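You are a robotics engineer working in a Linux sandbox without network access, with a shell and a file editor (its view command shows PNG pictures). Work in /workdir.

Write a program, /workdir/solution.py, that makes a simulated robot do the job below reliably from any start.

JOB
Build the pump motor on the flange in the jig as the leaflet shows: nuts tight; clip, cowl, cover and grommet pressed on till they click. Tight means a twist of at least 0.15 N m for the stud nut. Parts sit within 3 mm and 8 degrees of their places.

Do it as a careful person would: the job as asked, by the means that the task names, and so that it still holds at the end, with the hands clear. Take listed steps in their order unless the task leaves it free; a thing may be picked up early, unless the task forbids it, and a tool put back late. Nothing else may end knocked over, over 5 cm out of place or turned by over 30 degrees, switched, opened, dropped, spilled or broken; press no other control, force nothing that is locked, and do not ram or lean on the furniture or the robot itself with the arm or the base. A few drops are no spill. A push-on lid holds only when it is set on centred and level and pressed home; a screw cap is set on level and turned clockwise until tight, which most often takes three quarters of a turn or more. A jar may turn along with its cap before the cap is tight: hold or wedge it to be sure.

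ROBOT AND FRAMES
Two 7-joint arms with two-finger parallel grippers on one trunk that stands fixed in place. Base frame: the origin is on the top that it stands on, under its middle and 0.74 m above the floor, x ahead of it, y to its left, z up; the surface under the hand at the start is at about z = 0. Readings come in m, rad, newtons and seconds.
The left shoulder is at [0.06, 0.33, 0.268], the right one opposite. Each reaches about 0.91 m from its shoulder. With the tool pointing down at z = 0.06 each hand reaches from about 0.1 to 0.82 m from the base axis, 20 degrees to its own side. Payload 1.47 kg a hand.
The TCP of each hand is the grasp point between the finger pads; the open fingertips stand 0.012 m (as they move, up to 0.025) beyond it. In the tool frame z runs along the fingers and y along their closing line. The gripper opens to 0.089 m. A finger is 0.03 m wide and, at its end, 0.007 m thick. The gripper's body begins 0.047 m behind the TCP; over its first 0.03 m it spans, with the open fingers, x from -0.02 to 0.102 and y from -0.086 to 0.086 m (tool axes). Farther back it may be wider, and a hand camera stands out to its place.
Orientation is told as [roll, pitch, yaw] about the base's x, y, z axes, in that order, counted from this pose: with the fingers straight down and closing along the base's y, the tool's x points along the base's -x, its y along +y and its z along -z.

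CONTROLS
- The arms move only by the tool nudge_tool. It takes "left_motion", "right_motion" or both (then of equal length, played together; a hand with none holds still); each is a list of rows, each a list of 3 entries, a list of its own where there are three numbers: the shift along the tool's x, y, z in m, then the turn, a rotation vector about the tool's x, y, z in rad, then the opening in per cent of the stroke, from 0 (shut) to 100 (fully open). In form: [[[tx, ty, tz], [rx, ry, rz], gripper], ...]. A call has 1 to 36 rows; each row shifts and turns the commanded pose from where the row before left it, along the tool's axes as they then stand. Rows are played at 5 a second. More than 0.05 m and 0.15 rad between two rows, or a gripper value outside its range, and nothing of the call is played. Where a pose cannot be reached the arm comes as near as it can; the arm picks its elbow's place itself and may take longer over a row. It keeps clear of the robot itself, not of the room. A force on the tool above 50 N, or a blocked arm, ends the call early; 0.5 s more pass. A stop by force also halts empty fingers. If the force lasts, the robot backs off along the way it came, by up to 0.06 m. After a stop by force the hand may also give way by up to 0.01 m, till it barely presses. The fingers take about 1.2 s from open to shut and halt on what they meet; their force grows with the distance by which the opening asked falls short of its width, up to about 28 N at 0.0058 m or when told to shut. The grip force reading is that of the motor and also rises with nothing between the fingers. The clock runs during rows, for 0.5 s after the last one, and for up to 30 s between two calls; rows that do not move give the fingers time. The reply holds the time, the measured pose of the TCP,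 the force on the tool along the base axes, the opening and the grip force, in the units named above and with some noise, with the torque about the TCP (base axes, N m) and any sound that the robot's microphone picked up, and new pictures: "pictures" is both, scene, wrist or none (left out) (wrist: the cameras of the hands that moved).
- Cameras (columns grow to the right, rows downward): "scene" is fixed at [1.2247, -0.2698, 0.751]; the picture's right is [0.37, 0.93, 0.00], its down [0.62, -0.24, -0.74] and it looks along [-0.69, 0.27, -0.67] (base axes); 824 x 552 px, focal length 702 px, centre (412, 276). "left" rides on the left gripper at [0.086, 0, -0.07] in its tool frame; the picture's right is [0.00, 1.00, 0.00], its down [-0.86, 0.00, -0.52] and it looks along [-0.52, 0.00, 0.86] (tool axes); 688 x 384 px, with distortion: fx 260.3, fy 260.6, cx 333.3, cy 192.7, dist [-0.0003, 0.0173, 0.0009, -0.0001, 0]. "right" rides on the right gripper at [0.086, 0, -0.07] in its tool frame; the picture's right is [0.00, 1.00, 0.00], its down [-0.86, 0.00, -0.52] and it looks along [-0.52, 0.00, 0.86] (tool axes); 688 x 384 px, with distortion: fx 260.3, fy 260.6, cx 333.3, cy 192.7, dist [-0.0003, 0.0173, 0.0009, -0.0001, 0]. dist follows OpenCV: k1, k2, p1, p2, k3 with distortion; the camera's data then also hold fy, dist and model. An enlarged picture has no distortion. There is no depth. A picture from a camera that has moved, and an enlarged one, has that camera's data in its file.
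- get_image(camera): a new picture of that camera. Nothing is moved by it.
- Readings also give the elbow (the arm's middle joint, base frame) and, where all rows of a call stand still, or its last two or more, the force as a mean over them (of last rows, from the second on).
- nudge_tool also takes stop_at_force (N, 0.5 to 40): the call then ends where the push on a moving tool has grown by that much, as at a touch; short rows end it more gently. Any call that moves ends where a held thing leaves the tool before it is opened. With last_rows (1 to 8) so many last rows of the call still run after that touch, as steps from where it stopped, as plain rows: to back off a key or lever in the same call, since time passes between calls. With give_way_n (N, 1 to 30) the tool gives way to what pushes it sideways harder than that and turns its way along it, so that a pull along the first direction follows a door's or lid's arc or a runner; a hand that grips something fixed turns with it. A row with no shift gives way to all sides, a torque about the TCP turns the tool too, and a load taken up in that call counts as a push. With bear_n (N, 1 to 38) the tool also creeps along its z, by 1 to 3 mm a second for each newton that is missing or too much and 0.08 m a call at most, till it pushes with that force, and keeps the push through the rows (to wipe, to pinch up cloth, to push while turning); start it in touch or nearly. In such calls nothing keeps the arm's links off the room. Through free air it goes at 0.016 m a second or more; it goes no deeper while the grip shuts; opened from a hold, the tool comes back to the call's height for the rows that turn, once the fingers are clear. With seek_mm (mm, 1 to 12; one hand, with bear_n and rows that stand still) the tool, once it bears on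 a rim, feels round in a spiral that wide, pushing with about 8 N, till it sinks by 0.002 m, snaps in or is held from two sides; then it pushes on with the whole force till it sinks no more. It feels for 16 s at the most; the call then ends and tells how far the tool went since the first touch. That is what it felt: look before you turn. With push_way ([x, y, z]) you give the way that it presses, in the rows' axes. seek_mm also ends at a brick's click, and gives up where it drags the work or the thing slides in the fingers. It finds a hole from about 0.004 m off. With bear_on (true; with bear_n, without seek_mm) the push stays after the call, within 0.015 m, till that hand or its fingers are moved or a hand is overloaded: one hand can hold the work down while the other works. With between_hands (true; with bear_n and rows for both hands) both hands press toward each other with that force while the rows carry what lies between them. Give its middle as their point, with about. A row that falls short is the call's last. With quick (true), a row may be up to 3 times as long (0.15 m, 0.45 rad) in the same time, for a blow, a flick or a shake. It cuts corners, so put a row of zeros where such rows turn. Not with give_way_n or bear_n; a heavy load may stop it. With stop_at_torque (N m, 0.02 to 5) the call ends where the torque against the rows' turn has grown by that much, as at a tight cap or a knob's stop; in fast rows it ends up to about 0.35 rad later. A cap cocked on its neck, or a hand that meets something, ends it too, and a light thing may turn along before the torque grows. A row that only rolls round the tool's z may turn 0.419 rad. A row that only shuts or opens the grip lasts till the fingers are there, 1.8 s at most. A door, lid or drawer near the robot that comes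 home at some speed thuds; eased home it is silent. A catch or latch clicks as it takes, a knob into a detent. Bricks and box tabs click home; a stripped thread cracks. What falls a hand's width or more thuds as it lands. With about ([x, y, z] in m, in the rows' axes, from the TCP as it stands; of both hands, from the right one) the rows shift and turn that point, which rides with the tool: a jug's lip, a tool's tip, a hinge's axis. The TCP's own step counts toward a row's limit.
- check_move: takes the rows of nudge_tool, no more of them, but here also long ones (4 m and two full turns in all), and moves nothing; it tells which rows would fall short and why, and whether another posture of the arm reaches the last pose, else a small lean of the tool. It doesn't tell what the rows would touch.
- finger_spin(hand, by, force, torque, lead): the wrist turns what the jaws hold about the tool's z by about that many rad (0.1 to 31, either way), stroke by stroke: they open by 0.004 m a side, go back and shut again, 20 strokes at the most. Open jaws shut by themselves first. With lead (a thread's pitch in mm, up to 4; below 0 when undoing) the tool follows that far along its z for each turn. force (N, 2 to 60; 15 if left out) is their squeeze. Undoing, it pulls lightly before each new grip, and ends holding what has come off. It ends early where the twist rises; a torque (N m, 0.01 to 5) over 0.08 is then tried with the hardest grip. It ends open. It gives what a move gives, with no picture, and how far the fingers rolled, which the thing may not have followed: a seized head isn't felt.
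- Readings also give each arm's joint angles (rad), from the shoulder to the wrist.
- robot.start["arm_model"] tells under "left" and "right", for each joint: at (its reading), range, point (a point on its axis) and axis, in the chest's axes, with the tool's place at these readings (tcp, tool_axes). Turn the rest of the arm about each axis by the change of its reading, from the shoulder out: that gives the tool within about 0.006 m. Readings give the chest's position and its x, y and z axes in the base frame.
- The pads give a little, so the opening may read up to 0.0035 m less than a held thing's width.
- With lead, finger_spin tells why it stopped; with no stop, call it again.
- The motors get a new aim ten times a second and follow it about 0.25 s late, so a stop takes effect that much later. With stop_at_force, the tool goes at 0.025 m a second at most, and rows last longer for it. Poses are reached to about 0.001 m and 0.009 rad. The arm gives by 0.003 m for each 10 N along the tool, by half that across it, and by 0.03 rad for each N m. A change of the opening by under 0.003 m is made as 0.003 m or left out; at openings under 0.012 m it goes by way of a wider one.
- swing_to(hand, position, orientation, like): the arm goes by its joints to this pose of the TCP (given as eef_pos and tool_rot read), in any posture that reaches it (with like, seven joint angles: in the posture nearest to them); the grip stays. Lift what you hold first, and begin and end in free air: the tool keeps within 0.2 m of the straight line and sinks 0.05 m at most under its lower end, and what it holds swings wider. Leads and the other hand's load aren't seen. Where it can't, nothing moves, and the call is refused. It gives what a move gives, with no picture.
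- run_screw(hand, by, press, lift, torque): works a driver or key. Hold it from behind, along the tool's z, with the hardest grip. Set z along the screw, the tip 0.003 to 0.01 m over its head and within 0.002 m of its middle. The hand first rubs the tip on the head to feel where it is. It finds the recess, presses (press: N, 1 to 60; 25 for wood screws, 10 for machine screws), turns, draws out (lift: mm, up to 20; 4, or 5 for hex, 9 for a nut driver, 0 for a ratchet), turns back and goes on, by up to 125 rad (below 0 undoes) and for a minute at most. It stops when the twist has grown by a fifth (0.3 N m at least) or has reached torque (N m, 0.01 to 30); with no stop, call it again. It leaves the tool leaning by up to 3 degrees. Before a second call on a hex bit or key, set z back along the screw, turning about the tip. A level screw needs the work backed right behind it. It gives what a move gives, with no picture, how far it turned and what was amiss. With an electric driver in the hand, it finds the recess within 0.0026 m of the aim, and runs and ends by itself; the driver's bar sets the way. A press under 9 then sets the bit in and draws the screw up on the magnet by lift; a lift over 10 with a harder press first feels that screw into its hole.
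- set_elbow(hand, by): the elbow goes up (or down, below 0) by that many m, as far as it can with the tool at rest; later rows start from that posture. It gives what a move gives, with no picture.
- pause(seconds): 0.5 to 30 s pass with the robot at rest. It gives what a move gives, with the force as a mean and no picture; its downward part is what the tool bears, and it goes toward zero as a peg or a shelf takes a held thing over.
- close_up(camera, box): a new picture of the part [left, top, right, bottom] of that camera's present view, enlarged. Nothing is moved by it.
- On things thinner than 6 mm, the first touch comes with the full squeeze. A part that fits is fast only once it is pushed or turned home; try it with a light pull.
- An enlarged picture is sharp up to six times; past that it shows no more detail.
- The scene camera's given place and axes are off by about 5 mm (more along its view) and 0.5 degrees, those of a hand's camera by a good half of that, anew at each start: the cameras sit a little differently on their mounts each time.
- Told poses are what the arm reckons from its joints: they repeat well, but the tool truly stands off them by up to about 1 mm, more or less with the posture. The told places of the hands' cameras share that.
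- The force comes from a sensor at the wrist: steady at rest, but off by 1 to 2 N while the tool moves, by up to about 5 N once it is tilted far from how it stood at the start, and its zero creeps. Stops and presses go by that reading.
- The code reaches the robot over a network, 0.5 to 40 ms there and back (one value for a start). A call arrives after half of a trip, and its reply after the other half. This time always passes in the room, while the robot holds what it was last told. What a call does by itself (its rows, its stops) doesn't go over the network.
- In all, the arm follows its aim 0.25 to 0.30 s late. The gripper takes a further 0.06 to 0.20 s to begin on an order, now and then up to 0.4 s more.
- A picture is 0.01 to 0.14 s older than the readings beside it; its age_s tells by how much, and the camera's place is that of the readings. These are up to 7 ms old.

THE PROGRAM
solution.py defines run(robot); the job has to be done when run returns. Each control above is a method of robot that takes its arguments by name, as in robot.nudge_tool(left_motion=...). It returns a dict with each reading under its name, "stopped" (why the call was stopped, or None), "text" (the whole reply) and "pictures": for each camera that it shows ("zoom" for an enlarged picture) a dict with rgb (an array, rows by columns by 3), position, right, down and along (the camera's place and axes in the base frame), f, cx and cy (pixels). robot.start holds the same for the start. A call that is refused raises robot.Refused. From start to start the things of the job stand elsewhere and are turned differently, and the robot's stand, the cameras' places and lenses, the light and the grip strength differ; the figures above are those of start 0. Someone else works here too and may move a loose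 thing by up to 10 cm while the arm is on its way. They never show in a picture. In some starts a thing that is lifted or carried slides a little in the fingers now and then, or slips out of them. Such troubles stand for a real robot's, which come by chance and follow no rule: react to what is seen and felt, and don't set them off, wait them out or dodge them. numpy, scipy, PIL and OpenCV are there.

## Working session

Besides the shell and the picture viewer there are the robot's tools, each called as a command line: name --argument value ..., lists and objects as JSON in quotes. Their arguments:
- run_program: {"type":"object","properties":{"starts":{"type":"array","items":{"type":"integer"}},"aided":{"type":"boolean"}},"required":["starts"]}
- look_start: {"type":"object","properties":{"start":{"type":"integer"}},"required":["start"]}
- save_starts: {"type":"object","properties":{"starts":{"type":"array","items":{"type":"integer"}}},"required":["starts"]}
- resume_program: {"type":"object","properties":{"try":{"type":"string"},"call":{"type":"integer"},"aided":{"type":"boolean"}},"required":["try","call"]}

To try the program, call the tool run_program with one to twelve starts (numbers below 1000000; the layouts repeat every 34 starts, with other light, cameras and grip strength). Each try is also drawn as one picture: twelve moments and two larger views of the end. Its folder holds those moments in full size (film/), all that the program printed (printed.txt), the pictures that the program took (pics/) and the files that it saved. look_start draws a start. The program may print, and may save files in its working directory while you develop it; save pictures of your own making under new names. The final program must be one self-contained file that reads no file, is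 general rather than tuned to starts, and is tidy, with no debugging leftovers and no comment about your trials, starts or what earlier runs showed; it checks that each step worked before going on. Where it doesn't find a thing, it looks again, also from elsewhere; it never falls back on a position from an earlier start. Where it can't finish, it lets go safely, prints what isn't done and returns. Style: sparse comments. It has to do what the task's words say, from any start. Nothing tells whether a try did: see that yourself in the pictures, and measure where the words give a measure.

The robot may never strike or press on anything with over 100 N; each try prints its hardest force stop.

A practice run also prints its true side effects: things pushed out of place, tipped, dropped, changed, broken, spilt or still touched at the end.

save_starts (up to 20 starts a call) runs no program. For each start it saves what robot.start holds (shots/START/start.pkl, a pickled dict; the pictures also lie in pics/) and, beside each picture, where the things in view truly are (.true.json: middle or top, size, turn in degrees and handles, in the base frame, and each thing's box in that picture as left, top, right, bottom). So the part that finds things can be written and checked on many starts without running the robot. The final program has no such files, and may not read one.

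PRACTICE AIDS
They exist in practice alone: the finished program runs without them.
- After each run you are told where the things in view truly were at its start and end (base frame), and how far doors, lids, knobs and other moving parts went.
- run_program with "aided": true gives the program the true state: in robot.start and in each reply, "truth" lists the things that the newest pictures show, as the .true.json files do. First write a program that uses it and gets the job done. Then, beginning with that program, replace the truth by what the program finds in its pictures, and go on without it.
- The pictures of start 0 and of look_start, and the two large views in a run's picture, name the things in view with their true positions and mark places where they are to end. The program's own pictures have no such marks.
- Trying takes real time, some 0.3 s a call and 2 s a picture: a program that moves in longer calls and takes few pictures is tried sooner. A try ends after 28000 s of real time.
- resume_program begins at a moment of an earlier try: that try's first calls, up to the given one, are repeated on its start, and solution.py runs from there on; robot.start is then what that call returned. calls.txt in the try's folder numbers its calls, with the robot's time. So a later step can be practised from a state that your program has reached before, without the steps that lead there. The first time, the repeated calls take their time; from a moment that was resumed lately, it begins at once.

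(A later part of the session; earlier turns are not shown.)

```bash
cd /workdir && cat src/60_cell.py src/70_grips.py
```

```text
# ---------------------------------------------------------------- the bench and what is on it

SURE = 0.33


def tool_pose(place, yaw, tilt=0.0):
    """Fingers down, the camera towards yaw; a tilt leans the fingers that way."""
    return frame(place, turn((0, 0, yaw + np.pi)) @ DOWN @ turn((0, tilt, 0)))


def heading(way):
    return np.arctan2(way[1], way[0])


def in_sight(hand, poses, point, things):
    eyes = (np.array(poses) @ hand.camera)[:, :3, 3]
    sight = eyes[:, None] + (point - eyes)[:, None] * np.linspace(0.3, 0.95, 16)[:, None]
    return gap(np.concatenate([sight, 0 * sight[..., :1]], -1), things) > 0.003


class Cell:
    def __init__(self, robot):
        self.robot, self.readings, self.sounds = robot, robot.start, []
        self.scene, self.chance = Mount(robot.start["pictures"]["scene"]), np.random.default_rng(0)
        self.hands = [Hand(self, side) for side in ("left", "right")]
        self.mast, self.furniture, self.jig, self.active = mast(), [], None, None
        self.loose, self.built, self.lost = [], [], []

    def listen(self, reply):
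        self.sounds += re.findall("snap|click|pop", " ".join(re.findall("heard:.*", reply["text"])))

    def clicked(self, since):
        """Whether something has clicked since then, and nothing has come undone after it."""
        return len(self.sounds) > since and self.sounds[-1] != "pop"

    def standing(self, but=None):
        left_out = [but, None, *(hand.held for hand in self.hands)]
        return [thing for thing in [self.jig, *self.built, *self.loose] if thing not in left_out]

    def everything(self, but=None):
        return [*self.mast, *self.furniture, *self.standing(but)]

    @property
    def clutter(self):
        """The height of the tallest loose thing, seen or not: the hands travel above it."""
        used = [thing.name for thing in [self.jig, *self.built, *(hand.held for hand in self.hands)] if thing]
        return max(shape.height for name, shape in SHAPES.items() if used.count(name) < COUNTS[name])

    def forget(self, part):
        """Takes a part off the map, to be looked for where it last was."""
        self.loose.remove(part)
        self.lost.append(part)

    def forgive(self):
        """Allows the postures and grips that have failed to be tried again."""
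        for hand in self.hands:
            hand.shunned, hand.failed = [], []

    def ready(self):
        return sorted((hand for hand in self.hands if hand.calibrated), key=lambda hand: hand is not self.active)

    def look(self, hand=None, point=None, radius=None):
        """A picture by the hand's camera, or by the scene camera: all of it, or so far round a point."""
        camera, mount = (hand.side, hand.mount) if hand else ("scene", self.scene)
        whole = View(self.robot.start["pictures"][camera], mount)
        if hand:
            whole.told = hand.pose @ hand.camera
        centre, half = whole.size / 2, whole.size / 2
        if point is not None:
            way = unit(point - whole.eye) @ whole.pose[:3, :3]
            half = half * np.clip(radius * whole.scale(point) / max(way[2], 0.5) / half[1], 1 / 6, 1)
            centre = np.clip(whole.pixels(point), half, whole.size - half)
        reply = self.robot.close_up(camera=camera, box=[int(round(x)) for x in (*(centre - half), *(centre + half))])
        self.listen(reply)
        view = View(reply["pictures"]["zoom"], mount)
        view.screens = list(self.mast)
        view.balls = np.vstack([each.balls() for each in self.hands if each is not hand])
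        if hand:
            view.screens.append(Thing("gripper", hand.pose, gripper_shape(hand.opening)))
            view.balls = np.vstack([view.balls, hand.arm.bulk(hand.joints)[0, hand.arm.links < 2]])
        keep(self, view, hand)  # DEV
        return view

    def look_at(self, hand, thing, margin=0.006):
        return self.look(hand, thing.middle, thing.size + margin)

    def on_bench(self, view, but=None):
        """The setting of a thing that stands free on the bench."""
        return Setting(view, view.robot | view.covered(self.standing(but), 1) | view.covered(self.furniture[:2], 4))

    # ------------------------------------------------------------ sharing the room

    def before_wall(self, points):
        return carry(inverse(self.furniture[2].pose), points)[..., 1] < 0

    def parking(self, hand, away_from):
        """Postures on the arm's own side that keep it far from the jig and from a place, the best first."""
        column = np.array([(*place[:2], z, 0.0) for place in (self.jig.place, away_from) for z in (0.15, 0.25, 0.35, 0.45)])
        side, foot = np.sign(hand.arm.shoulder[1]), hand.arm.shoulder * (1, 1, 0)
        poses = [tool_pose(foot + (reach * np.cos(a), reach * np.sin(a), 0.37), a + roll)
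                 for a in side * np.arange(-0.3, 2.0, 0.15) for reach in (0.22, 0.27, 0.34) for roll in (1.57, -1.57)]
        joints, good = hand.postures(poses)
        swivelled = [(a - swivel, 0, swivel, 1.7, 0, np.pi - 1.7, 1.57)
                     for a in side * np.sign(hand.arm.axes[0, 2]) * np.arange(-0.3, 1, 0.15) for swivel in (-1.5, -0.8, 0.8, 1.5)]
        joints = np.vstack([hand.joints, joints[good], swivelled])
        tools, arm, links = hand.arm.poses(joints), hand.arm.bulk(joints), hand.arm.links
        balls = np.concatenate([arm[:, links > 2], placed(rough_balls(STROKE), tools)], 1)
        merit = np.minimum(apart(balls, column), 0.3) + 3 * np.minimum(apart(arm[:, links == 2], column), 0.1)
        merit += 12 * np.minimum(hand.room(joints, STROKE), 0.025)
        merit -= 0.015 * np.abs(joints - hand.joints).max(1) + 0.02 * (np.arange(len(joints)) > 0)
        merit -= (side * tools[:, 1, 3] < 0.2) | (tools[:, 2, 3] < 0.3)
        return joints[np.argsort(-merit)[:6]]

    def park(self, hand, away_from):
        for joints in self.parking(hand, away_from):
            with suppress(Trouble):
                return hand.travel(joints)

    def activate(self, hand, place):
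        """Gives this hand the room: the other is folded away."""
        self.park(hand.other, place)
        self.active = hand

    @contextmanager
    def other_parked(self, hand, place):
        """For planning: takes the other arm as folded away."""
        hand.other.supposed = self.parking(hand.other, place)[0]
        try:
            yield
        finally:
            hand.other.supposed = None

    def visit(self, hand, poses, place):
        """Takes the open hand to each of the poses round a place that it can get to."""
        with self.other_parked(hand, place):
            joints, good = hand.postures(poses)
            joints = joints[good & (hand.room(joints, STROKE) > 0.012)]
        order = np.argsort(joints[:, 6])
        for goal in joints[order[::-1] if hand.joints[6] > 0 else order]:
            self.activate(hand, place)
            try:
                hand.travel(goal)
            except Trouble:
                continue
            if hand.opening < 0.07:
                hand.grip(STROKE)
            yield hand

    # ------------------------------------------------------------ getting to know the place

    def first_look(self):
        """Finds the jig roughly; where it does not show, the hands rise and turn to look about."""
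        views = []
        for rise, roll in ((0, 0), (0.19, 0), (0, 2.1), (0, 2.1)):
            for hand in self.hands if rise or roll else []:
                goal = hand.raised(hand.joints, rise)
                goal[6] = np.clip(wrap(goal[6] + roll), -2.9, 2.9)
                with suppress(Trouble):
                    hand.swing(goal)
            latest = [self.look(hand) for hand in (None, *self.hands)]
            views += latest
            found = [item for view in latest for item in spot(Setting(view, view.robot), "jig", np.array([0.45, 0, 0.5]))]
            score, jig = max(found, key=first, default=(0, None))
            say("first look", score, jig and jig.place)  # DEV
            if score > 0.62:
                self.jig = jig
                return views
        raise Trouble("the jig is not to be seen")

    def map_furniture(self, views):
        sheet = find_leaflet(views, self.jig)
        self.furniture = [*leaflet(sheet), find_wall(views, sheet)]
        say("leaflet", sheet[:2, 3], np.degrees(yaw_of(sheet)), "wall", (inverse(sheet) @ self.furniture[2].pose)[1, 3])  # DEV

    def calibrate(self, hand, back):
        """Finds the jig and the camera's true seat from views on all sides."""
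        outward = heading(self.jig.place - hand.arm.shoulder)
        poses = [tool_pose(self.jig.place, outward + roll) @ frame((x, y, z - back))
                 for roll, x, y, z in ((0.6, 0, 0.04, 0), (1.9, -0.02, -0.04, 0), (3.14, 0, 0, -0.055),
                                       (-1.9, 0.02, 0.04, 0), (-0.6, 0, -0.04, 0))]
        close, wide = [], []
        for _ in self.visit(hand, poses, self.jig.place):
            close.append(self.look(hand, self.jig.place + 0.05 * UP, 0.08))
            wide.append(self.look(hand))
        if len(close) < 3:
            return wide
        hand.mount.learn_bench(np.vstack([view.rgb for view in wide]))
        jig, hand.mount.pose = Thing("jig", self.jig.pose), frame()
        if not hand.other.calibrated:
            jig = max((settle(Setting(view, view.robot), jig, 0.025) for view in wide), key=first)[1]
        for search in (0.008, 0.002):
            support = fit(jig, close, freedom(5, 0.05, 0.01, 3), search, mount_leeway=freedom(3, 3, 0.4, 0.4))
            if not hand.other.calibrated:
                turned = [Thing("jig", jig.pose @ level(yaw=i * np.pi / 2)) for i in range(4)]
                jig = max(turned, key=lambda trial: fit(trial, close, freedom(1, 0.05, 0.01, 0.5), 0))
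        say("calibrated", hand.side, len(close), support, jig.place / MM, np.degrees(yaw_of(jig.pose)), hand.mount.pose[:3, 3] / MM, turn_vector(hand.mount.pose[:3, :3]) / MM)  # DEV
        if support > 0.45:
            self.jig, hand.calibrated = jig, True
        return wide

    def get_to_know(self):
        views = self.first_look()
        self.map_furniture(views)
        for back in (0.175, 0.21, 0.25):
            for hand in sorted(self.hands, key=lambda hand: -norm(hand.arm.shoulder - self.jig.place)):
                if not hand.calibrated:
                    views += self.calibrate(hand, back)
                    self.map_furniture(views)
        if not self.ready():
            raise Trouble("the jig cannot be measured")
        for hand in self.lookouts():
            self.scan(hand)
            if not self.missing():
                break
        say("survey", self.missing(), loud=True)  # DEV

    # ------------------------------------------------------------ finding the parts

    def missing(self):
        known = [thing.name for thing in [self.jig, *self.built, *self.loose]]
        return [name for name in SHAPES if known.count(name) < COUNTS[name]]

    @property
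    def area(self):
        return np.r_[self.jig.place[:2], 0.68]

    def lookouts(self, near=None):
        """Brings a camera to one place after another; None stands for the scene camera."""
        yield self.active
        rings = [(self.jig.place, radius) for radius in (0, 0.22, 0.38)]
        for place, radius in rings if near is None else [(near * (1, 1, 0), 0), *rings]:
            for hand in self.ready()[:2 if radius else 1]:
                turns = ALL_ROUND[2::3 if radius else 6] + heading(place - hand.arm.shoulder)
                poses = [tool_pose(place + (radius * np.cos(a), radius * np.sin(a), 0.3 - radius / 5), a + np.pi * (radius < 0.3))
                         for a in turns]
                yield from self.visit(hand, poses, place)
                yield None

    def confirm(self, hand, thing, reach, sure=SURE):
        """Looks closely at a thing, corrects its pose and tells whether it is there."""
        view, others = self.look_at(hand, thing, reach + 0.004), self.standing(thing)
        if thing.stands:
            setting, leeway = self.on_bench(view, thing), freedom(5, 0.4, 0.01, 5)
        else:
            setting, leeway, sure = setting_for(view, thing.name, others), freedom(1.5, 0.4, 1, 1), 0.6 * sure
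        trials = [(thing.pose, reach), (likeness(setting, thing, reach)[1], 0.003)]
        found = [rated([setting], Thing(thing.name, pose), leeway, search, others) for pose, search in trials]
        score, seen = best_rated([setting], found, leeway, others)
        note("confirm", view, seen, score, others, dict(prior=thing.pose, reach=reach))  # DEV
        say("  confirm", thing.name, round(score, 2), seen.place / MM, "moved", (seen.place - thing.place) / MM, round(np.degrees(wrap(yaw_of(seen.pose) - yaw_of(thing.pose))), 1))  # DEV
        if score > sure:
            thing.pose = seen.pose
        return score > sure

    def scan(self, hand):
        """Adds the missing things that this camera sees standing on the bench."""
        setting = self.on_bench(self.look(hand))
        found = [item for name in self.missing() for item in spot(setting, name, self.area, COUNTS[name] + 3)]
        for score, thing in sorted(found, key=first, reverse=True):
            free = all(other.distance(thing.middle[None])[0] > 0.004 for other in self.standing())
            if score > 0.45 and free and self.before_wall(thing.place) and thing.name in self.missing():
                say("  try", thing.name, round(score, 2))  # DEV
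                if self.confirm(hand, thing, 0.006):
                    self.loose.append(thing)

    def viewpoints(self, hand, point):
        """Up to three poses from which the hand sees the point well, from different sides."""
        poses = np.array([tool_pose(point, yaw, tilt) @ frame((0.015, 0, -back)) for yaw in ALL_ROUND[::2] + self.chance.random()
                          for tilt in (0, -0.25, 0.45, 0.85) for back in (0.09, 0.14, 0.2, 0.27)])
        with self.other_parked(hand, point):
            joints, good = hand.postures(poses)
            good[good] = hand.room(joints[good], STROKE) > 0.016
        ways = (poses @ hand.camera)[:, :3, 3] - point
        merit = in_sight(hand, poses, point, self.everything()) - 3 * norm(ways) - 0.05 * np.abs(joints - hand.joints).max(1)
        spread, chosen = np.full(len(poses), 0.8), []
        while len(chosen) < 3 and (good & (spread > 0.2)).any():
            chosen.append(np.argmax(merit + spread - 9 * ~(good & (spread > 0.2))))
            spread = np.minimum(spread, norm(unit(ways) - unit(ways[chosen[-1]])))
        return poses[chosen]

    def examine(self, name, point, reach, hints=()):
        """Looks at a place from several sides, and adds the part to the map if it lies there, in whichever way."""
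        views = []
        for hand in self.ready():
            poses = self.viewpoints(hand, point)
            if len(poses) > 1 and len(views) < 2:
                views = [self.look(hand, point, SHAPES[name].size + reach) for _ in self.visit(hand, poses, point)]
        if len(views) < 2:
            return False
        score, part = identify(views, name, point, self.standing(), hints)
        say("examine", name, point / MM, "score", score, part.middle / MM, "lean", np.degrees(lean_of(part.pose)), "bottom", part.bottom / MM, loud=True)  # DEV
        for view in views: note("examine", view, part, score, self.standing(), dict(point=point, hints=hints, things=[(t.name, t.pose) for t in self.standing()]))  # DEV
        if score < 0.7 * SURE or any(other.name == name and norm(other.middle - part.middle) < 0.007 for other in self.standing()):
            return False
        if name in EITHER_WAY_UP and part.pose[2, 2] < 0:
            part = centred(name, part.middle, part.pose[:3, :3] @ DOWN)
        if lean_of(part.pose) < 0.08 and part.bottom < 0.0025:
            part.pose = level(*part.place[:2], 0, yaw_of(part.pose))
        self.loose.append(part)
        return True

    def hunt(self, name, near=None):
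        """Looks for a part that has fallen or been moved, first near a point, till it is found."""
        tried = []
        for hand in self.lookouts(near):
            view, things = self.look(hand), self.standing()
            setting = setting_for(view, name, things)
            points = patches(view, name, setting.masked | view.covered(self.furniture[:2], 4), self.area, 6)
            found = [glimpse([setting], name, landing(view, point, name, things), 0.6 * SHAPES[name].size) for point in points]
            say("  hunt", name, [(round(float(s), 2), *(t.middle / MM).round().astype(int).tolist()) for s, t in sorted(found, key=first, reverse=True)[:4]])  # DEV
            for score, thing in sorted(found, key=first, reverse=True)[:2]:
                fresh = sum(norm(thing.middle - point) < 0.025 for point in tried) < 1 + (score > 0.65)
                if score > 0.42 and fresh and self.before_wall(thing.middle) and len(tried) < 12:
                    tried.append(thing.middle)
                    if self.examine(name, thing.middle, 0.022):
                        return
# ---------------------------------------------------------------- choosing grips

TILTS = (0, 0.26, -0.26, 0.52, -0.5, 0.78, 0.95)
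ACROSS_X, ACROSS_Y = np.array([0.5, 1.5]) * np.pi, np.array([0, 1]) * np.pi


@dataclass
class Grip:
    """The part's width there, the fingertips' height over its foot, their place along its y and the opening asked, in mm."""
    width: float
    tip: float
    sides: tuple = tuple(ALL_ROUND)
    y: float = 0
    merit: float = 0
    shut: float = 0


GRIPS = {
    "bearing": [Grip(26, 3)],
    "stator": [Grip(45, 14, [np.pi / 2], -52, 6), Grip(45, 16, [-np.pi / 2], -50, 3), Grip(62, 49.5, ACROSS_Y, merit=-1),
               Grip(62, 16, np.radians([50, 130, -50, -130]), merit=-3)],
    "rotor": [Grip(9.6, 104)],
    "spacer": [Grip(18, 2)],
    "shield": [Grip(54.4, 12.8)],
    "nut": [Grip(22.2, 9)],
    "seal": [Grip(20, 2, shut=16.5)],
    "fan": [Grip(48.5, 1.8)],
    "clip": [Grip(18, 3)],
    "cowl": [Grip(60, 20)],
    "capacitor": [Grip(20.5, 24)],
    "connector": [Grip(14, 22, ACROSS_X), Grip(20, 20, ACROSS_Y)],
    "cover": [Grip(51.2, 5, ACROSS_X), Grip(33, 5, ACROSS_Y)],
    "grommet": [Grip(18, 6.5)],
}
# For parts that lie anyhow; the height is that at which the pads meet them.
WAISTS = {name: [replace(grip, tip=SHAPES[name].height / 2 / MM) for grip in grips] for name, grips in GRIPS.items()} | {
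    "stator": [Grip(62, 30), Grip(62, 14, merit=-1), Grip(62, 48, merit=-1)],
    "rotor": [Grip(32.4, 59), Grip(9.6, 96, merit=-3)],
    "shield": [Grip(60, 9)],
    "nut": [Grip(22.2, 9)],
}


def hold_pose(width, tip, yaw, tilt):
    """The tool's pose in a part's frame, with the pads' lowest point at the height tip."""
    axes = tool_pose((0, 0, 0), yaw, tilt)[:3, :3]
    corner, touch = (axes @ (-0.011 * share, 0, fingertip(width) - 0.005) for share in (np.sign(tilt), np.clip(tilt / 0.45, -1, 1)))
    return frame((-touch[0], -touch[1], tip + 0.005 - corner[2]), axes)


def clearance(poses, opening, things, rise=0.0):
    """How near the gripper comes to the things at each pose and on the way up from it."""
    lifts = np.linspace(0, rise, int(np.ceil(rise / 0.02)) + 1)
    poses = np.array([shifted(pose, lift * UP) for pose in poses for lift in lifts])
    return gap(placed(gripper_balls(opening), poses), things).reshape(-1, len(lifts)).min(1)


@dataclass
class Reach:
    """A way for a hand to get at a part, or to put one down."""
    hand: Hand
    hold: np.ndarray
    grip: Grip
    opening: float
    pose: np.ndarray
    rise: float
    joints: np.ndarray
    merit: float


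def best(options):
    return max(options, key=lambda option: option.merit, default=None)


def approaches(hand, poses, opening, rises):
    """For each pose the least of its rises from which the arm can come down, the posture there and its ease."""
    poses, rises = np.array(poses), np.broadcast_to(rises, (len(poses), np.shape(rises)[-1]))
    low, good = hand.postures(poses)
    good[good] = hand.room(low[good], opening, fingers=False) > 0.004
    chosen, joints = np.full(len(poses), np.nan), low.copy()
    for rise in rises.T:
        left = np.nonzero(good & np.isnan(chosen))[0]
        if len(left):
            high, reached = hand.arm.solve(np.array([shifted(poses[i], rise[i] * UP) for i in left]), low[left])
            fine = reached & (np.abs(high - low[left]).max(1) < 1) & (hand.room(high, opening) > 0.012)
            chosen[left[fine]], joints[left[fine]] = rise[left[fine]], high[fine]
    return chosen, joints, np.minimum(np.minimum(hand.arm.slack(low), hand.arm.slack(joints)), 0.4)


def lowest(poses, opening):
    """The height of the gripper's lowest point at each pose."""
    balls, heights = gripper_balls(opening), np.array(poses)[:, 2]
    return (heights[:, :3] @ balls[:, :3].T - balls[:, 3]).min(1) + heights[:, 3]


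def pick_options(cell, hand, part, grip, holds):
    """Those of the holds with which the hand can take the part where it is."""
    others, width, poses = cell.everything(part), grip.width * MM, part.pose @ np.array(holds)
    untried, options = clearance(poses, width + 0.001, [part]) > -0.0002, []
    for pose in hand.failed:
        untried &= (norm(poses[:, :3, 3] - pose[:3, 3]) > 0.012) | (norm(turn_vector(poses[:, :3, :3] @ pose[:3, :3].T)) > 0.45)
    for spare in (0.012, 0.006):
        least = max(cell.clutter, part.top) + 0.02 - lowest(poses, width + spare)
        rises, joints, ease = approaches(hand, poses, width + spare, least[:, None] + (0, 0.03, 0.07, 0.12))
        for i in np.nonzero(untried & np.isfinite(rises))[0]:
            free = clearance(poses[[i]], width + spare, others, rises[i])[0]
            if free > spare / 6 and clearance(poses[[i]], width + spare, [part], rises[i])[0] > 0.0015:
                seen = in_sight(hand, [shifted(poses[i], 0.03 * UP)], part.middle, others)[0]
                merit = min(free, 0.012) / 0.006 + 2 * ease[i] + 3 * seen - 8 * (rises[i] - least[i]) + 100 * spare + grip.merit
                options.append(Reach(hand, holds[i], grip, width + spare, poses[i], rises[i], joints[i], merit))
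                untried[i] = False
    return options


def upright_holds(grip, tilt):
    return [level(y=grip.y * MM) @ hold_pose(grip.width * MM, grip.tip * MM, side, tilt) for side in grip.sides]


def resting(part, holds, width):
    """For each hold, the tool's pose over a spot where it lets the part go as upright as it can, and how far from upright that is."""
    hull = part.shape.hull
    foot = np.abs(hull[hull[:, 2] < 0.0005, :2]).max(0).min()
    sway = 0.6 * np.arctan2(foot, part.shape.height / 2)
    axes = holds[:, :3, 1] * np.where((np.cross(UP, holds[:, :3, 2]) * holds[:, :3, 1]).sum(1) < 0, -1, 1)[:, None]
    poses, leans = holds.copy(), np.full(len(holds), np.inf)
    for lean in (np.pi, 2.3, np.pi / 2, 1.35, sway, sway / 2, 0):
        swings = Rotation.from_rotvec(lean * axes).as_matrix()
        trial = holds.copy()
        trial[:, :3] = swings @ holds[:, :3]
        trial[:, 2, 3] -= (swings[:, 2] @ hull.T).min(1)
        drop = np.maximum(0.0008 - lowest(trial, width), 0)
        trial[:, 2, 3] += drop
        fine = (drop < 0.003) & (trial[:, 2, 2] < -0.4)
        poses[fine], leans[fine] = trial[fine], lean + 30 * drop[fine]
    return poses, leans


def any_holds(part, grip):
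    """Holds round the part's waist that suit the way it lies, with their merits: the more upright they can set it down, the better."""
    width = grip.width * MM
    uphill = 0 if part.name in PERIODS else heading(part.pose[2, :3])
    aims = np.array([tool_pose((0, 0, grip.tip * MM), side + uphill, tilt) for side in grip.sides for tilt in np.arange(-24, 24) * np.pi / 24])
    slopes = (part.pose @ aims)[:, 2]
    aims = aims[(slopes[:, 2] < -0.42) & (np.abs(slopes[:, 1]) < 0.45)]
    offsets = grid((-0.009, -0.004, 0, 0.004, 0.009), (0.003, 0.006, 0.012))
    holds = (aims[:, None] @ np.array([frame((x, 0, deep - fingertip(width))) for x, deep in offsets])).reshape(-1, 4, 4)
    poses, (rests, leans) = part.pose @ holds, resting(part, holds, width)
    merits = np.tile(60 * offsets[:, 1] - 80 * np.abs(offsets[:, 0]), len(aims)) + grip.merit - 4 * leans
    merits += 1.2 * (-poses[:, 2, 2] - rests[:, 2, 2]) - 2 * np.abs(poses[:, 2, 1])
    merits[lowest(poses, width) < 0.001] = -np.inf
    return holds[np.isfinite(merits)], merits[np.isfinite(merits)]


def free_spots(cell, hand, part):
    """Places on the bench with room all round and within easy reach, the best first."""
    spots = grid(np.arange(0.2, 0.66, 0.025), np.arange(-0.325, 0.33, 0.025), (0,))
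    spots = spots[cell.before_wall(spots)]
    free = np.min([thing.distance(spots + 0.01 * UP) for thing in cell.everything(part)], 0) - part.size
    stretch = np.abs(norm((spots - hand.arm.shoulder)[:, :2]) - 0.45)
    merit = np.minimum(free, 0.07) / 0.015 - norm((spots - part.place)[:, :2]) / 0.15 - (stretch / 0.12) ** 2
    chosen = []
    for spot in spots[free > 0.02][np.argsort(-merit[free > 0.02])]:
        if len(chosen) < 8 and all(norm(spot - other) > 0.06 for other in chosen):
            chosen.append(spot)
    return chosen


def rest_option(cell, hand, part, grip, hold):
    """A way to set the part, held so, down on a free spot."""
    others, opening = cell.everything(part), grip.width * MM + 0.012
    rests, leans = resting(part, hold[None], grip.width * MM)
    for spot in free_spots(cell, hand, part) if np.isfinite(leans[0]) else []:
        poses = np.array([level(*spot, yaw) @ rests[0] for yaw in ALL_ROUND[::2]])
        rises, joints, ease = approaches(hand, poses, opening, cell.clutter + np.array([0.02, 0.05, 0.1]))
        options = []
        for i in np.nonzero(np.isfinite(rises))[0]:
            free = clearance(poses[[i]], opening, others, rises[i])[0]
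            if free > 0.006:
                merit = min(free, 0.03) / 0.015 + 4 * ease[i] - 0.5 * np.abs(joints[i] - hand.joints).max()
                options.append(Reach(hand, hold, grip, opening, poses[i], rises[i], joints[i], merit))
        if options:
            return best(options)
    return None


def shift_option(cell, part):
    """A way to take a part, however it lies, and to set it down on a free spot."""
    batches = []
    for grip in WAISTS[part.name]:
        holds, merits = any_holds(part, grip)
        for rank in np.unique(np.floor(merits)):
            chosen = cell.chance.permutation(np.nonzero(np.floor(merits) == rank)[0])[:200]
            batches.append((rank, grip, holds[chosen]))
    if part.stands:
        batches += [(99 - i, grip, upright_holds(grip, tilt)) for i, tilt in enumerate(TILTS) for grip in GRIPS[part.name]]
    for _, grip, holds in sorted(batches, key=first, reverse=True):
        for hand in cell.ready():
            with cell.other_parked(hand, part.place):
                options = sorted(pick_options(cell, hand, part, grip, holds), key=lambda option: -option.merit)
                for option in options[:4]:
                    if rest_option(cell, hand, part, grip, option.hold):
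                        return option
    return None
```

```bash
cd /workdir && cat src/30_arm.py src/05_dev.py src/90_run.py; cat dev/exp_box.py; ls runs | tail -20; cat dev/x.sh dev/lg.sh
```

```text
# ---------------------------------------------------------------- the arms

STIFFNESS = np.array([1500, 1500, 1000, 1000, 1000, 800, 800])


def fingertip(opening):
    """How far the fingertips stand beyond the TCP."""
    return np.sqrt(0.055 ** 2 - (opening / 2 - 0.009) ** 2) - 0.03004


@lru_cache
def gripper_balls(opening):
    """Balls (x, y, z, radius) that fill the gripper, in the tool frame."""
    face, tip = opening / 2 / MM, fingertip(opening) / MM
    finger = np.vstack([grid(np.linspace(-12, 12, 7), (0, 7), (0,), (0,)),
                        grid(np.linspace(-16, 16, 9), (0, 7), (-4, -9, -16, -24, -32, -40), (0,)),
                        grid((-5, 0, 5), (10,), (-11, -17, -23, -29, -35), (3,)),
                        grid((-5, 5), (9,), (-47,), (9,)),
                        grid((0,), (20,), (-62,), (11,))]) + (0, face, tip, 0)
    corner = np.array([0, 49 + 0.3 * opening / MM, -52 - 0.25 * opening / MM, 12])
    finger = np.vstack([finger, corner, (corner + finger[-1]) / 2])
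    body = np.vstack([grid((-6, 13), np.linspace(-39, 39, 7), (-61,), (15,)),
                      grid((2,), (-26, 0, 26), (-85,), (30,)), grid((0,), (-15, 15), (-120,), (40,)),
                      grid((-42,), (0,), (-93, -112), (19,)),
                      [(0, 0, -160, 52), (93, 0, -81, 21), (72, 0, -98, 12), (55, 0, -109, 12)]])
    return np.vstack([finger, finger * (1, -1, 1, 1), body]) * MM


def rough_balls(opening):
    """The gripper with fewer and larger balls."""
    balls = gripper_balls(opening)
    fingers = grid((-0.009, 0.009), np.array([-1, 1]) * (opening / 2 + 0.004), fingertip(opening) - np.array([8, 20, 32]) * MM, (0.01,))
    return np.vstack([fingers, balls[balls[:, 3] > 0.005]])


def gripper_shape(opening):
    face, tip = opening / 2 / MM, fingertip(opening) / MM
    shape = Shape().box((-22, 29), (-54, 54), (-120, -45))
    for side in (-1, 1):
        shape.box((-16.5, 16.5), (side * (face + 0.2), side * (face + 14)), (tip - 41, tip + 0.3))
        shape.box((-15, 15), (side * (face - 1), side * (face + 40)), (tip - 75, tip - 38))
    return shape


class Arm:
    """Kinematics for many postures at once."""

    def __init__(self, start, side):
        model = start["arm_model"][side]
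        chest = frame(start["chest position"], np.array(start["chest axes"]).T)
        self.zero, self.limits = np.array(model["at"]), np.array(model["range"])
        self.points, self.axes = carry(chest, model["point"]), unit(np.array(model["axis"]) @ chest[:3, :3].T)
        self.tool = chest @ frame(model["tcp"], turn(turn_vector(np.array(model["tool_axes"]).T)))
        self.shoulder = self.points[0]
        self.cross = np.cross(np.eye(3), self.axes[:, None])
        self.links, self.balls = self.body()

    def body(self):
        shoulder, top, elbow, wrist, hand = self.points[[1, 2, 3, 5, 6]]
        forearm = self.axes[4] * ((elbow - wrist) @ self.axes[4])
        balls = [(0, shoulder * (1, 1, share), 0.06) for share in (0.1, 0.3, 0.5, 0.7)]
        upper = top - shoulder
        across, bend, tilt = self.axes[[1, 3, 5]] * np.sign(self.axes[0, 2]) * np.array([[1], [-1], [-1]])
        balls += [(1, shoulder, 0.062), (3, elbow, 0.06), (4, elbow + 0.07 * bend, 0.058), (5, wrist, 0.055)]
        balls += [(2, shoulder + share * upper + off * across, 0.058)
                  for share, off in ((0, 0.085), (0.2, 0.08), (0.38, 0.04), (0.55, 0))]
        balls += [(3, place - off * bend, 0.06) for place, off in ((shoulder + 0.78 * upper, 0), (shoulder + 0.8 * upper, 0.032), (elbow, 0.025))]
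        balls += [(4, wrist + share * forearm + off * bend, 0.052)
                  for share, off in ((0.88, 0.06), (0.75, 0.02), (0.58, 0), (0.42, 0))]
        balls += [(5, wrist + share * forearm + off * tilt, 0.048) for share, off in ((0.28, 0.03), (0.14, 0.06), (0, 0.06))]
        balls += [(6, hand - back * self.tool[:3, 2], 0.05) for back in (0.01, 0.06, 0.11)]
        return np.array([ball[0] for ball in balls]), np.array([[*ball[1], ball[2]] for ball in balls])

    def chain(self, joints):
        angles = (np.atleast_2d(joints) - self.zero)[..., None, None]
        steps = np.tile(np.eye(4), (len(angles), 8, 1, 1))
        turns = np.eye(3) + np.sin(angles) * self.cross + (1 - np.cos(angles)) * (self.cross @ self.cross)
        steps[:, 1:, :3, :3] = turns
        steps[:, 1:, :3, 3] = self.points - (turns @ self.points[..., None])[..., 0]
        for i in range(2, 8):
            steps[:, i] = steps[:, i - 1] @ steps[:, i]
        return steps

    def poses(self, joints):
        return self.chain(joints)[:, 7] @ self.tool

    def bulk(self, joints):
        """The arm's balls, without the gripper's, for each posture."""
        links = self.chain(joints)[:, self.links]
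        centres = (links[..., :3, :3] @ self.balls[:, :3, None])[..., 0] + links[..., :3, 3]
        return np.concatenate([centres, np.broadcast_to(self.balls[:, 3:], (*centres.shape[:2], 1))], -1)

    def guess(self, poses, swivel):
        way = poses[:, :2, 3] - 0.25 * poses[:, :2, 2] - self.shoulder[:2]
        joints = np.tile([0.0, 0.0, swivel, 1.5, 0.0, 1.4, 0.0], (len(poses), 1))
        joints[:, 0] = np.arctan2(way[:, 1], way[:, 0]) * np.sign(self.axes[0, 2]) - swivel
        tools = self.poses(joints)
        roll = np.einsum("nij,ni->nj", tools[:, :3, :2], poses[:, :3, 0])
        joints[:, 6] = np.arctan2(roll[:, 1], roll[:, 0]) * np.sign(self.axes[6] @ self.tool[:3, 2])
        return joints

    def slopes(self, links):
        """How the tool shifts and turns with each joint."""
        axes = (links[:, :7, :3, :3] @ self.axes[..., None])[..., 0]
        points = (links[:, :7, :3, :3] @ self.points[..., None])[..., 0] + links[:, :7, :3, 3]
        return np.concatenate([np.cross(axes, (links[:, 7] @ self.tool)[:, None, :3, 3] - points), axes], -1)

    def give(self, joints):
        """How far the tool gives to a force, in m to the newton."""
        shifts = self.slopes(self.chain(joints))[0, :, :3]
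        return shifts.T @ (shifts / STIFFNESS[:, None]) + np.diag([0.15, 0.15, 0.3]) * MM

    def solve(self, poses, joints):
        """Postures that reach the poses with the third joint left as given, and which of them do."""
        joints = np.array(np.broadcast_to(joints, (len(poses), 7)))
        for _ in range(30):
            links = self.chain(joints)
            tools = links[:, 7] @ self.tool
            swing = turn_vector(poses[:, :3, :3] @ tools[:, :3, :3].transpose(0, 2, 1))
            error = np.c_[poses[:, :3, 3] - tools[:, :3, 3], 0.3 * swing]
            if norm(error).max() < 1e-4:
                break
            slopes = self.slopes(links) * (1, 1, 1, 0.3, 0.3, 0.3)
            slopes[:, 2] = 0
            square = slopes.transpose(0, 2, 1) @ slopes + 1e-4 * np.eye(6)
            step = (slopes @ np.linalg.solve(square, error[..., None]))[..., 0]
            joints += step / np.maximum(np.abs(step).max(1, keepdims=True) / 0.4, 1)
            joints[:, 6] = wrap(joints[:, 6])
        return joints, (norm(error) < 1e-3) & (self.slack(joints) > 0.06)

    def slack(self, joints):
        """How far the postures keep from the joints' ends and from a straight or folded elbow."""
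        ends = np.minimum(joints - self.limits[:, 0], self.limits[:, 1] - joints).min(-1)
        return np.minimum(ends, 1.4 - np.abs(joints[..., 3] - 1.6))
import time as _time, pickle as _pickle, os as _os, sys as _sys  # DEV
_t0 = _time.time(); _n = [0]; _fits = []; _pics = []; _out = [None]  # DEV
def say(*a, loud=False):  # DEV
    if _out[0] is None: _out[0] = open("log.txt", "w")  # DEV
    with np.printoptions(suppress=True, linewidth=200):  # DEV
        for f in [_out[0]] + [_sys.stdout] * loud: print("[%d %.0fs]" % (_n[0], _time.time() - _t0), *[np.round(x, 2) if isinstance(x, (float, np.ndarray, np.floating)) else x for x in a], flush=True, file=f)  # DEV
def log(hand, r):  # DEV
    _n[0] += 1  # DEV
    extra = [l for l in r["text"].split("\n") if not any(l.startswith(k) for k in ("time_s", "left_", "right_", "chest", "hardest", "stops so")) and "joints allow" not in l]  # DEV
    say("    ", hand.side[0], "t %.1f" % r["time_s"], "p", hand.pose[:3, 3] / MM, "err", (hand.pose[:3, 3] - hand.aim[:3, 3]) / MM, "a", np.degrees(turn_vector(hand.pose[:3, :3] @ hand.aim[:3, :3].T)).round(1), "F", hand.reading("ft_force"), "w %.1f/%.0fN" % (hand.opening / MM, hand.reading("finger_force")), "T", hand.reading("wrist_torque"), "q", hand.joints[[2, 6]], *extra)  # DEV
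def keep(cell, view, hand):  # DEV
    _n[0] += 1; _pics.append(_n[0]); _pickle.dump(_pics, open("pics.pkl", "wb")); view.number = _n[0]; view.side = hand.side if hand else "scene"; view.tool = (hand.pose, hand.opening) if hand else None  # DEV
def note(tag, view, thing, support, screens=(), more={}):  # DEV
    _fits.append(dict(more, tag=tag, number=view.number, told=view.told, bench=view.mount.bench, tool=view.tool, side=view.side, camera=view.pose, name=thing.name, pose=thing.pose, support=support, screens=[(s.name, s.pose, s.shape.tubes, s.shape.boxes) for s in [*screens, *view.screens] if s is not thing and view.may_hide(s, thing)]))  # DEV
    _pickle.dump(_fits, open("fits.pkl", "wb"))  # DEV
_drops = {}  # DEV
def sabotage(hand, rows, options):  # DEV
    return rows  # DEV
def save_state(b):  # DEV
    cell = b.cell; index = len(b.done)  # DEV
    _pickle.dump(dict(index=index, n=_n[0], jig=cell.jig.pose, furniture=(cell.furniture[1].pose, cell.furniture[2].pose), loose=[(t.name, t.pose) for t in cell.loose], built=[(t.name, t.pose) for t in cell.built], scene=vars(cell.scene), hands=[(vars(h.mount), h.camera, h.asked, h.aim) for h in cell.hands], active=cell.active.side, start={k: v for k, v in cell.robot.start.items()}), open("state%02d.pkl" % index, "wb")); say("STATE", index, "call", _n[0], "t", cell.readings["time_s"])  # DEV
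def load_state(robot):  # DEV
    d = _pickle.load(open("/workdir/dev/resume.pkl", "rb")); now = robot.start; robot.start = d["start"]; cell = Cell(robot); cell.readings = now; _n[0] = 0  # DEV
    cell.jig = Thing("jig", d["jig"]); cell.furniture = [*leaflet(d["furniture"][0]), Thing("wall", d["furniture"][1], Shape().box((-1500, 1500), (-8, 45), (0, 520)))]  # DEV
    cell.loose, cell.built = ([Thing(*t) for t in d[k]] for k in ("loose", "built")); vars(cell.scene).update(d["scene"]); _n[0] = d["n"]  # DEV
    for h, (m, h.camera, h.asked, h.aim) in zip(cell.hands, d["hands"]): vars(h.mount).update(m); h.calibrated = True; cell.active = h if h.side == d["active"] else cell.active  # DEV
    b = Builder(cell); b.done = STEPS[:d["index"]]  # DEV
    return b  # DEV
def run(robot):
    builder = Builder(Cell(robot))
    if robot.start["time_s"] > 0: builder = load_state(robot); builder.cell.get_to_know = lambda: None  # DEV
    try:
        builder.cell.get_to_know()
        builder.build()
        print("The pump motor is built.")
    except (Trouble, robot.Refused) as trouble:
        left = [step.label for step in STEPS if step not in builder.done] or ["pressing the catches home again"]
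        print(f"Stopped: {trouble}. Not done: {', '.join(left)}.")
    if builder.cell.active:
        builder.leave()
    say("END", builder.cell.readings["time_s"], loud=True)  # DEV
_line_up=Builder.line_up
OFF=[np.zeros(3)]
def run(robot):
    b=Builder(Cell(robot)); cell=b.cell
    cell.get_to_know()
    by={s.label:s for s in STEPS}
    b.do(by["stator"])
    rng=np.random.default_rng(int(abs(cell.jig.place[0])*1e6)%1000)
    for name in ("connector","cover"):
        step=by[name]; b.began=len(cell.sounds)
        try:
            b.clear_hand(); part=b.choose(step)
            while not (reach:=part.stands and b.plan(step,part)):
                b.shift(part); part=b.choose(step)
            b.take(reach,part); hand=reach.hand
            reach=b.place_option(hand,replace(step,drop=step.drop+2),part,b.taken.grip,inverse(hand.hold)); spin=reach.hold@hand.hold
            b.bring(reach,b.line_up(step,step.entry+22)@reach.hold); b.sight(hand,step)
            for k in range(5):
                a=rng.random()*6.28; off=level(*(np.array([np.cos(a),np.sin(a)])*(1.2+.2*k)*MM))
                probe=off@spin@inverse(hand.hold)
                hand.move(b.line_up(step,step.entry+3)@probe,step=.01)
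                hand.touch(b.line_up(step,step.entry-2)@probe,5)
                p0=carry(inverse(b.line_up(step,step.entry)),part.place)/MM; t0=cell.readings["time_s"]
                hand.seek(8 if k%2==0 else 6)
                r=cell.readings
                say(name,k,"off",off[:2,3]/MM,"touch",p0,"after",carry(inverse(b.line_up(step,step.entry)),part.place)/MM,"dt",r["time_s"]-t0,"F",hand.load[:3],cell.sounds[b.began:],[l for l in r["text"].split("\n") if not any(l.startswith(k) for k in ("time_s","left_","right_","chest","hardest"))] if k<2 else "",loud=True)
                if cell.clicked(b.began): break
                hand.move(shifted(hand.pose,(step.entry+4-b.height(part))*MM*UP),step=.004)
                b.regard(hand)
            b.lower(hand,step,spin); b.let_go(hand,reach.opening); cell.loose.remove(part); cell.built.append(part); part.pose=b.line_up(step,step.seat)
        except (Trouble,robot.Refused) as e: say("TROUBLE",e,loud=True)
023_start5
023_start7
024_start3
024_start7
025_start3
026_start3
027_start3
028_start12
028_start3
028_start5
028_start7
029_start0
029_start12
029_start14
029_start5
029_start7
029_start8
030_start1
030_start3
030_start8
#!/bin/bash
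# x.sh run state experiment.py : builds solution.py with the experiment's run()
cd /workdir; dev/build.sh >/dev/null; cp runs/$( [[ $1 == *_* ]] && echo ${1/_/_start} || echo "$1*" )/state$2.pkl dev/resume.pkl
[ -n "$3" ] && cat $3 >> solution.py
python3 -m py_compile solution.py && rm -rf __pycache__
#!/bin/bash
# lg.sh run from to
awk -v a=$2 -v b=${3:-99999} '{n=substr($1,2)+0; if(n>=a&&n<=b)print}' $(ls -d /workdir/runs/$( [[ $1 == *_* ]] && echo ${1/_/_start} || echo "$1*" ))/log.txt | sed -E 's/^\[([0-9]+) [0-9]+s\] +/\1 /; s/ +/ /g; s/\[ /[/g; s/ \]/]/g; s/; the commanded pose.*//; s/stopped in row ([0-9]+) \([a-z]+ hand\): the force on the tool changed by as much as was asked/TOUCH\1/; s/ q \[[^]]*\]//' | cut -c1-${W:-230}
```

```bash
cd /workdir && cat runs/030_start3/printed.txt | cut -c1-420 | head -40; grep -n "connector 0\|connector 1\|cover 0\|cover 1" runs/030_start3/log.txt | cut -c1-80
```

```text
[78 80s] survey []
[124 163s]   pressed stator 41.95 -> 41.95 of 42 force 8.7 []
[147 196s] connector 0 off [0.12 1.19] touch [-0.    1.29  0.73] after [ -0.17   0.41 -21.97] dt 3.9 F [-0.5 -0.4  0.8] [] ["right joints allow a turn about the tool's z of: [0.698, -6.109]", 'the right tool went since the first touch: [0.0, 0.0001, -0.0224]', 'stopped in row 2 (right hand): it sank and bears again, or is held from two sides; the commanded pose is now the measured one']
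[152 213s] connector 1 off [-0.64 -1.24] touch [-0.68 -1.87  0.85] after [  1.2    0.23 -21.35] dt 6.5 F [-0.1  0.1  1.7] [] ["right joints allow a turn about the tool's z of: [0.698, -5.585]", 'the right tool went since the first touch: [-0.0024, -0.0026, -0.0223]', 'stopped in row 2 (right hand): it sank and bears again, or is held from two sides; the commanded pose is now the measured one']
[157 254s] connector 2 off [1.47 0.62] touch [ 1.06  0.67 -2.37] after [  1.58  -1.05 -21.48] dt 18.2 F [-2.2 -4.8  9.3] [] 
[162 278s] connector 3 off [-1.65  0.72] touch [-1.83 -0.81  0.69] after [  1.29  -0.81 -21.49] dt 9.2 F [ 0.1 -0.3  0.9] [] 
[167 298s] connector 4 off [1.2 1.6] touch [0.81 1.04 0.98] after [  1.72   1.23 -21.41] dt 6.6 F [0.  0.  0.8] [] 
[201 379s] cover 0 off [ 0.4  -1.13] touch [ 0.1  -1.37 -0.7 ] after [ 1.33  2.23 -1.79] dt 10.7 F [-0.8  0.4  1.9] [] ["right joints allow a turn about the tool's z of: [3.84, -2.269]", 'the right tool went since the first touch: [-0.0021, -0.0045, -0.0009]', 'stopped in row 2 (right hand): it sank and bears again, or is held from two sides; the commanded pose is now the measured one']
[206 412s] cover 1 off [-1.29 -0.55] touch [-2.11 -0.3  -0.07] after [-0.45  0.37 -2.36] dt 11.3 F [ 0.9 -0.3  1.8] [] ["right joints allow a turn about the tool's z of: [3.84, -2.269]", 'the right tool went since the first touch: [-0.0019, -0.0006, -0.0024]', 'stopped in row 2 (right hand): it sank and bears again, or is held from two sides; the commanded pose is now the measured one']
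[211 443s] cover 2 off [-1.53  0.47] touch [-1.67 -0.4  -0.64] after [ 0.03  1.86 -2.83] dt 12.0 F [ 0.4 -0.1  1.2] [] 
[216 473s] cover 3 off [1.33 1.22] touch [ 0.78  1.27 -0.25] after [ 0.51 -0.02 -2.85] dt 11.2 F [ 0.  -0.5  0.9] [] 
[221 506s] cover 4 off [-0.94  1.77] touch [-0.87  0.97 -0.52] after [-1.88  0.48 -3.12] dt 12.5 F [-0.5 -0.4  0.9] [] 
35:[39 40s]   try connector 0.48
36:[40 41s]   confirm connector 0.23 [ 656.04 -106.87   -0.09] moved [-8.26  1.7
38:[42 43s]   try connector 0.8
39:[43 45s]   confirm connector 0.77 [ 657.34 -103.2     0.1 ] moved [0.02 0.48 
44:[45 47s]   try cover 0.69
45:[46 47s]   confirm cover 0.01 [574.19 215.47  -0.05] moved [ 0.54  0.41 -0.05
68:[57 55s]   try cover 0.46
69:[58 56s]   confirm cover 0.1 [701.95 414.63   0.03] moved [7.7  0.73 0.03] 3.
75:[62 62s]   try cover 0.88
76:[63 63s]   confirm cover 0.58 [217.68 121.76   0.01] moved [-0.26  0.32  0.01
149:[129 169s]   confirm connector 0.71 [ 657.2  -104.03    0.15] moved [-0.14 -
151:[131 172s]   confirm connector 0.63 [ 657.48 -103.36    0.44] moved [0.28 0.
155:[135 176s]   held connector 0.64 0 [ 0.04 -0.45 -0.01] [-0.    0.    0.14]
158:[138 179s]   held connector 0.76 0 [0.18 0.3  0.11] [-0.37 -0.03 -0.17]
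165:[144 187s]   held connector 0.78 0 [ 0.12  0.3  -0.16] [ 0.   -0.02  0.03]
170:[147 196s] connector 0 off [0.12 1.19] touch [-0.    1.29  0.73] after [ -0.
172:[149 199s]   held connector 0.73 0 [ 0.09 -0.06 -0.21] [-0.11  0.02 -0.08]
177:[152 213s] connector 1 off [-0.64 -1.24] touch [-0.68 -1.87  0.85] after [  
179:[154 217s]   held connector 0.75 0 [-0.05  0.33 -0.08] [0.05 0.03 0.04]
186:[159 259s]   held connector 0.77 0 [-0.18 -0.59  0.33] [ 0.29  0.07 -0.1 ]
193:[164 281s]   held connector 0.77 0 [-0.03  0.19 -0.29] [ 0.09  0.16 -0.2 ]
200:[169 302s]   held connector 0.74 0 [0.16 0.07 0.06] [0.13 0.11 0.09]
216:[183 333s]   confirm cover 0.6 [218.48 121.31  -0.  ] moved [ 0.8  -0.45 -0.
218:[185 335s]   confirm cover 0.55 [218.39 121.33   0.07] moved [-0.09  0.02  0
222:[189 339s]   held cover 0.72 0 [-0.39 -0.32 -0.  ] [ 0.   -0.   -0.17]
225:[192 342s]   held cover 0.74 0 [ 0.33 -0.22  0.08] [ 0.16 -0.02  0.12]
232:[198 351s]   held cover 0.65 1 [-0.42  0.28  4.76] [-0.15  0.01 -0.37]
237:[201 379s] cover 0 off [ 0.4  -1.13] touch [ 0.1  -1.37 -0.7 ] after [ 1.33 
239:[203 382s]   held cover 0.7 0 [-0.28  0.15 -0.84] [-0.61 -0.25  0.  ]
244:[206 412s] cover 1 off [-1.29 -0.55] touch [-2.11 -0.3  -0.07] after [-0.45 
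246:[208 415s]   held cover 0.71 0 [ 0.3  -0.01  0.38] [ 0.07 -0.06 -0.04]
253:[213 445s]   held cover 0.74 0 [-0.18 -0.31 -0.39] [-0.08  0.16 -0.18]
260:[218 476s]   held cover 0.67 0 [0.11 0.29 0.37] [ 0.26 -0.06  0.26]
267:[223 508s]   held cover 0.73 0 [-0.02 -0.13 -0.45] [-0.12 -0.11 -0.12]
```

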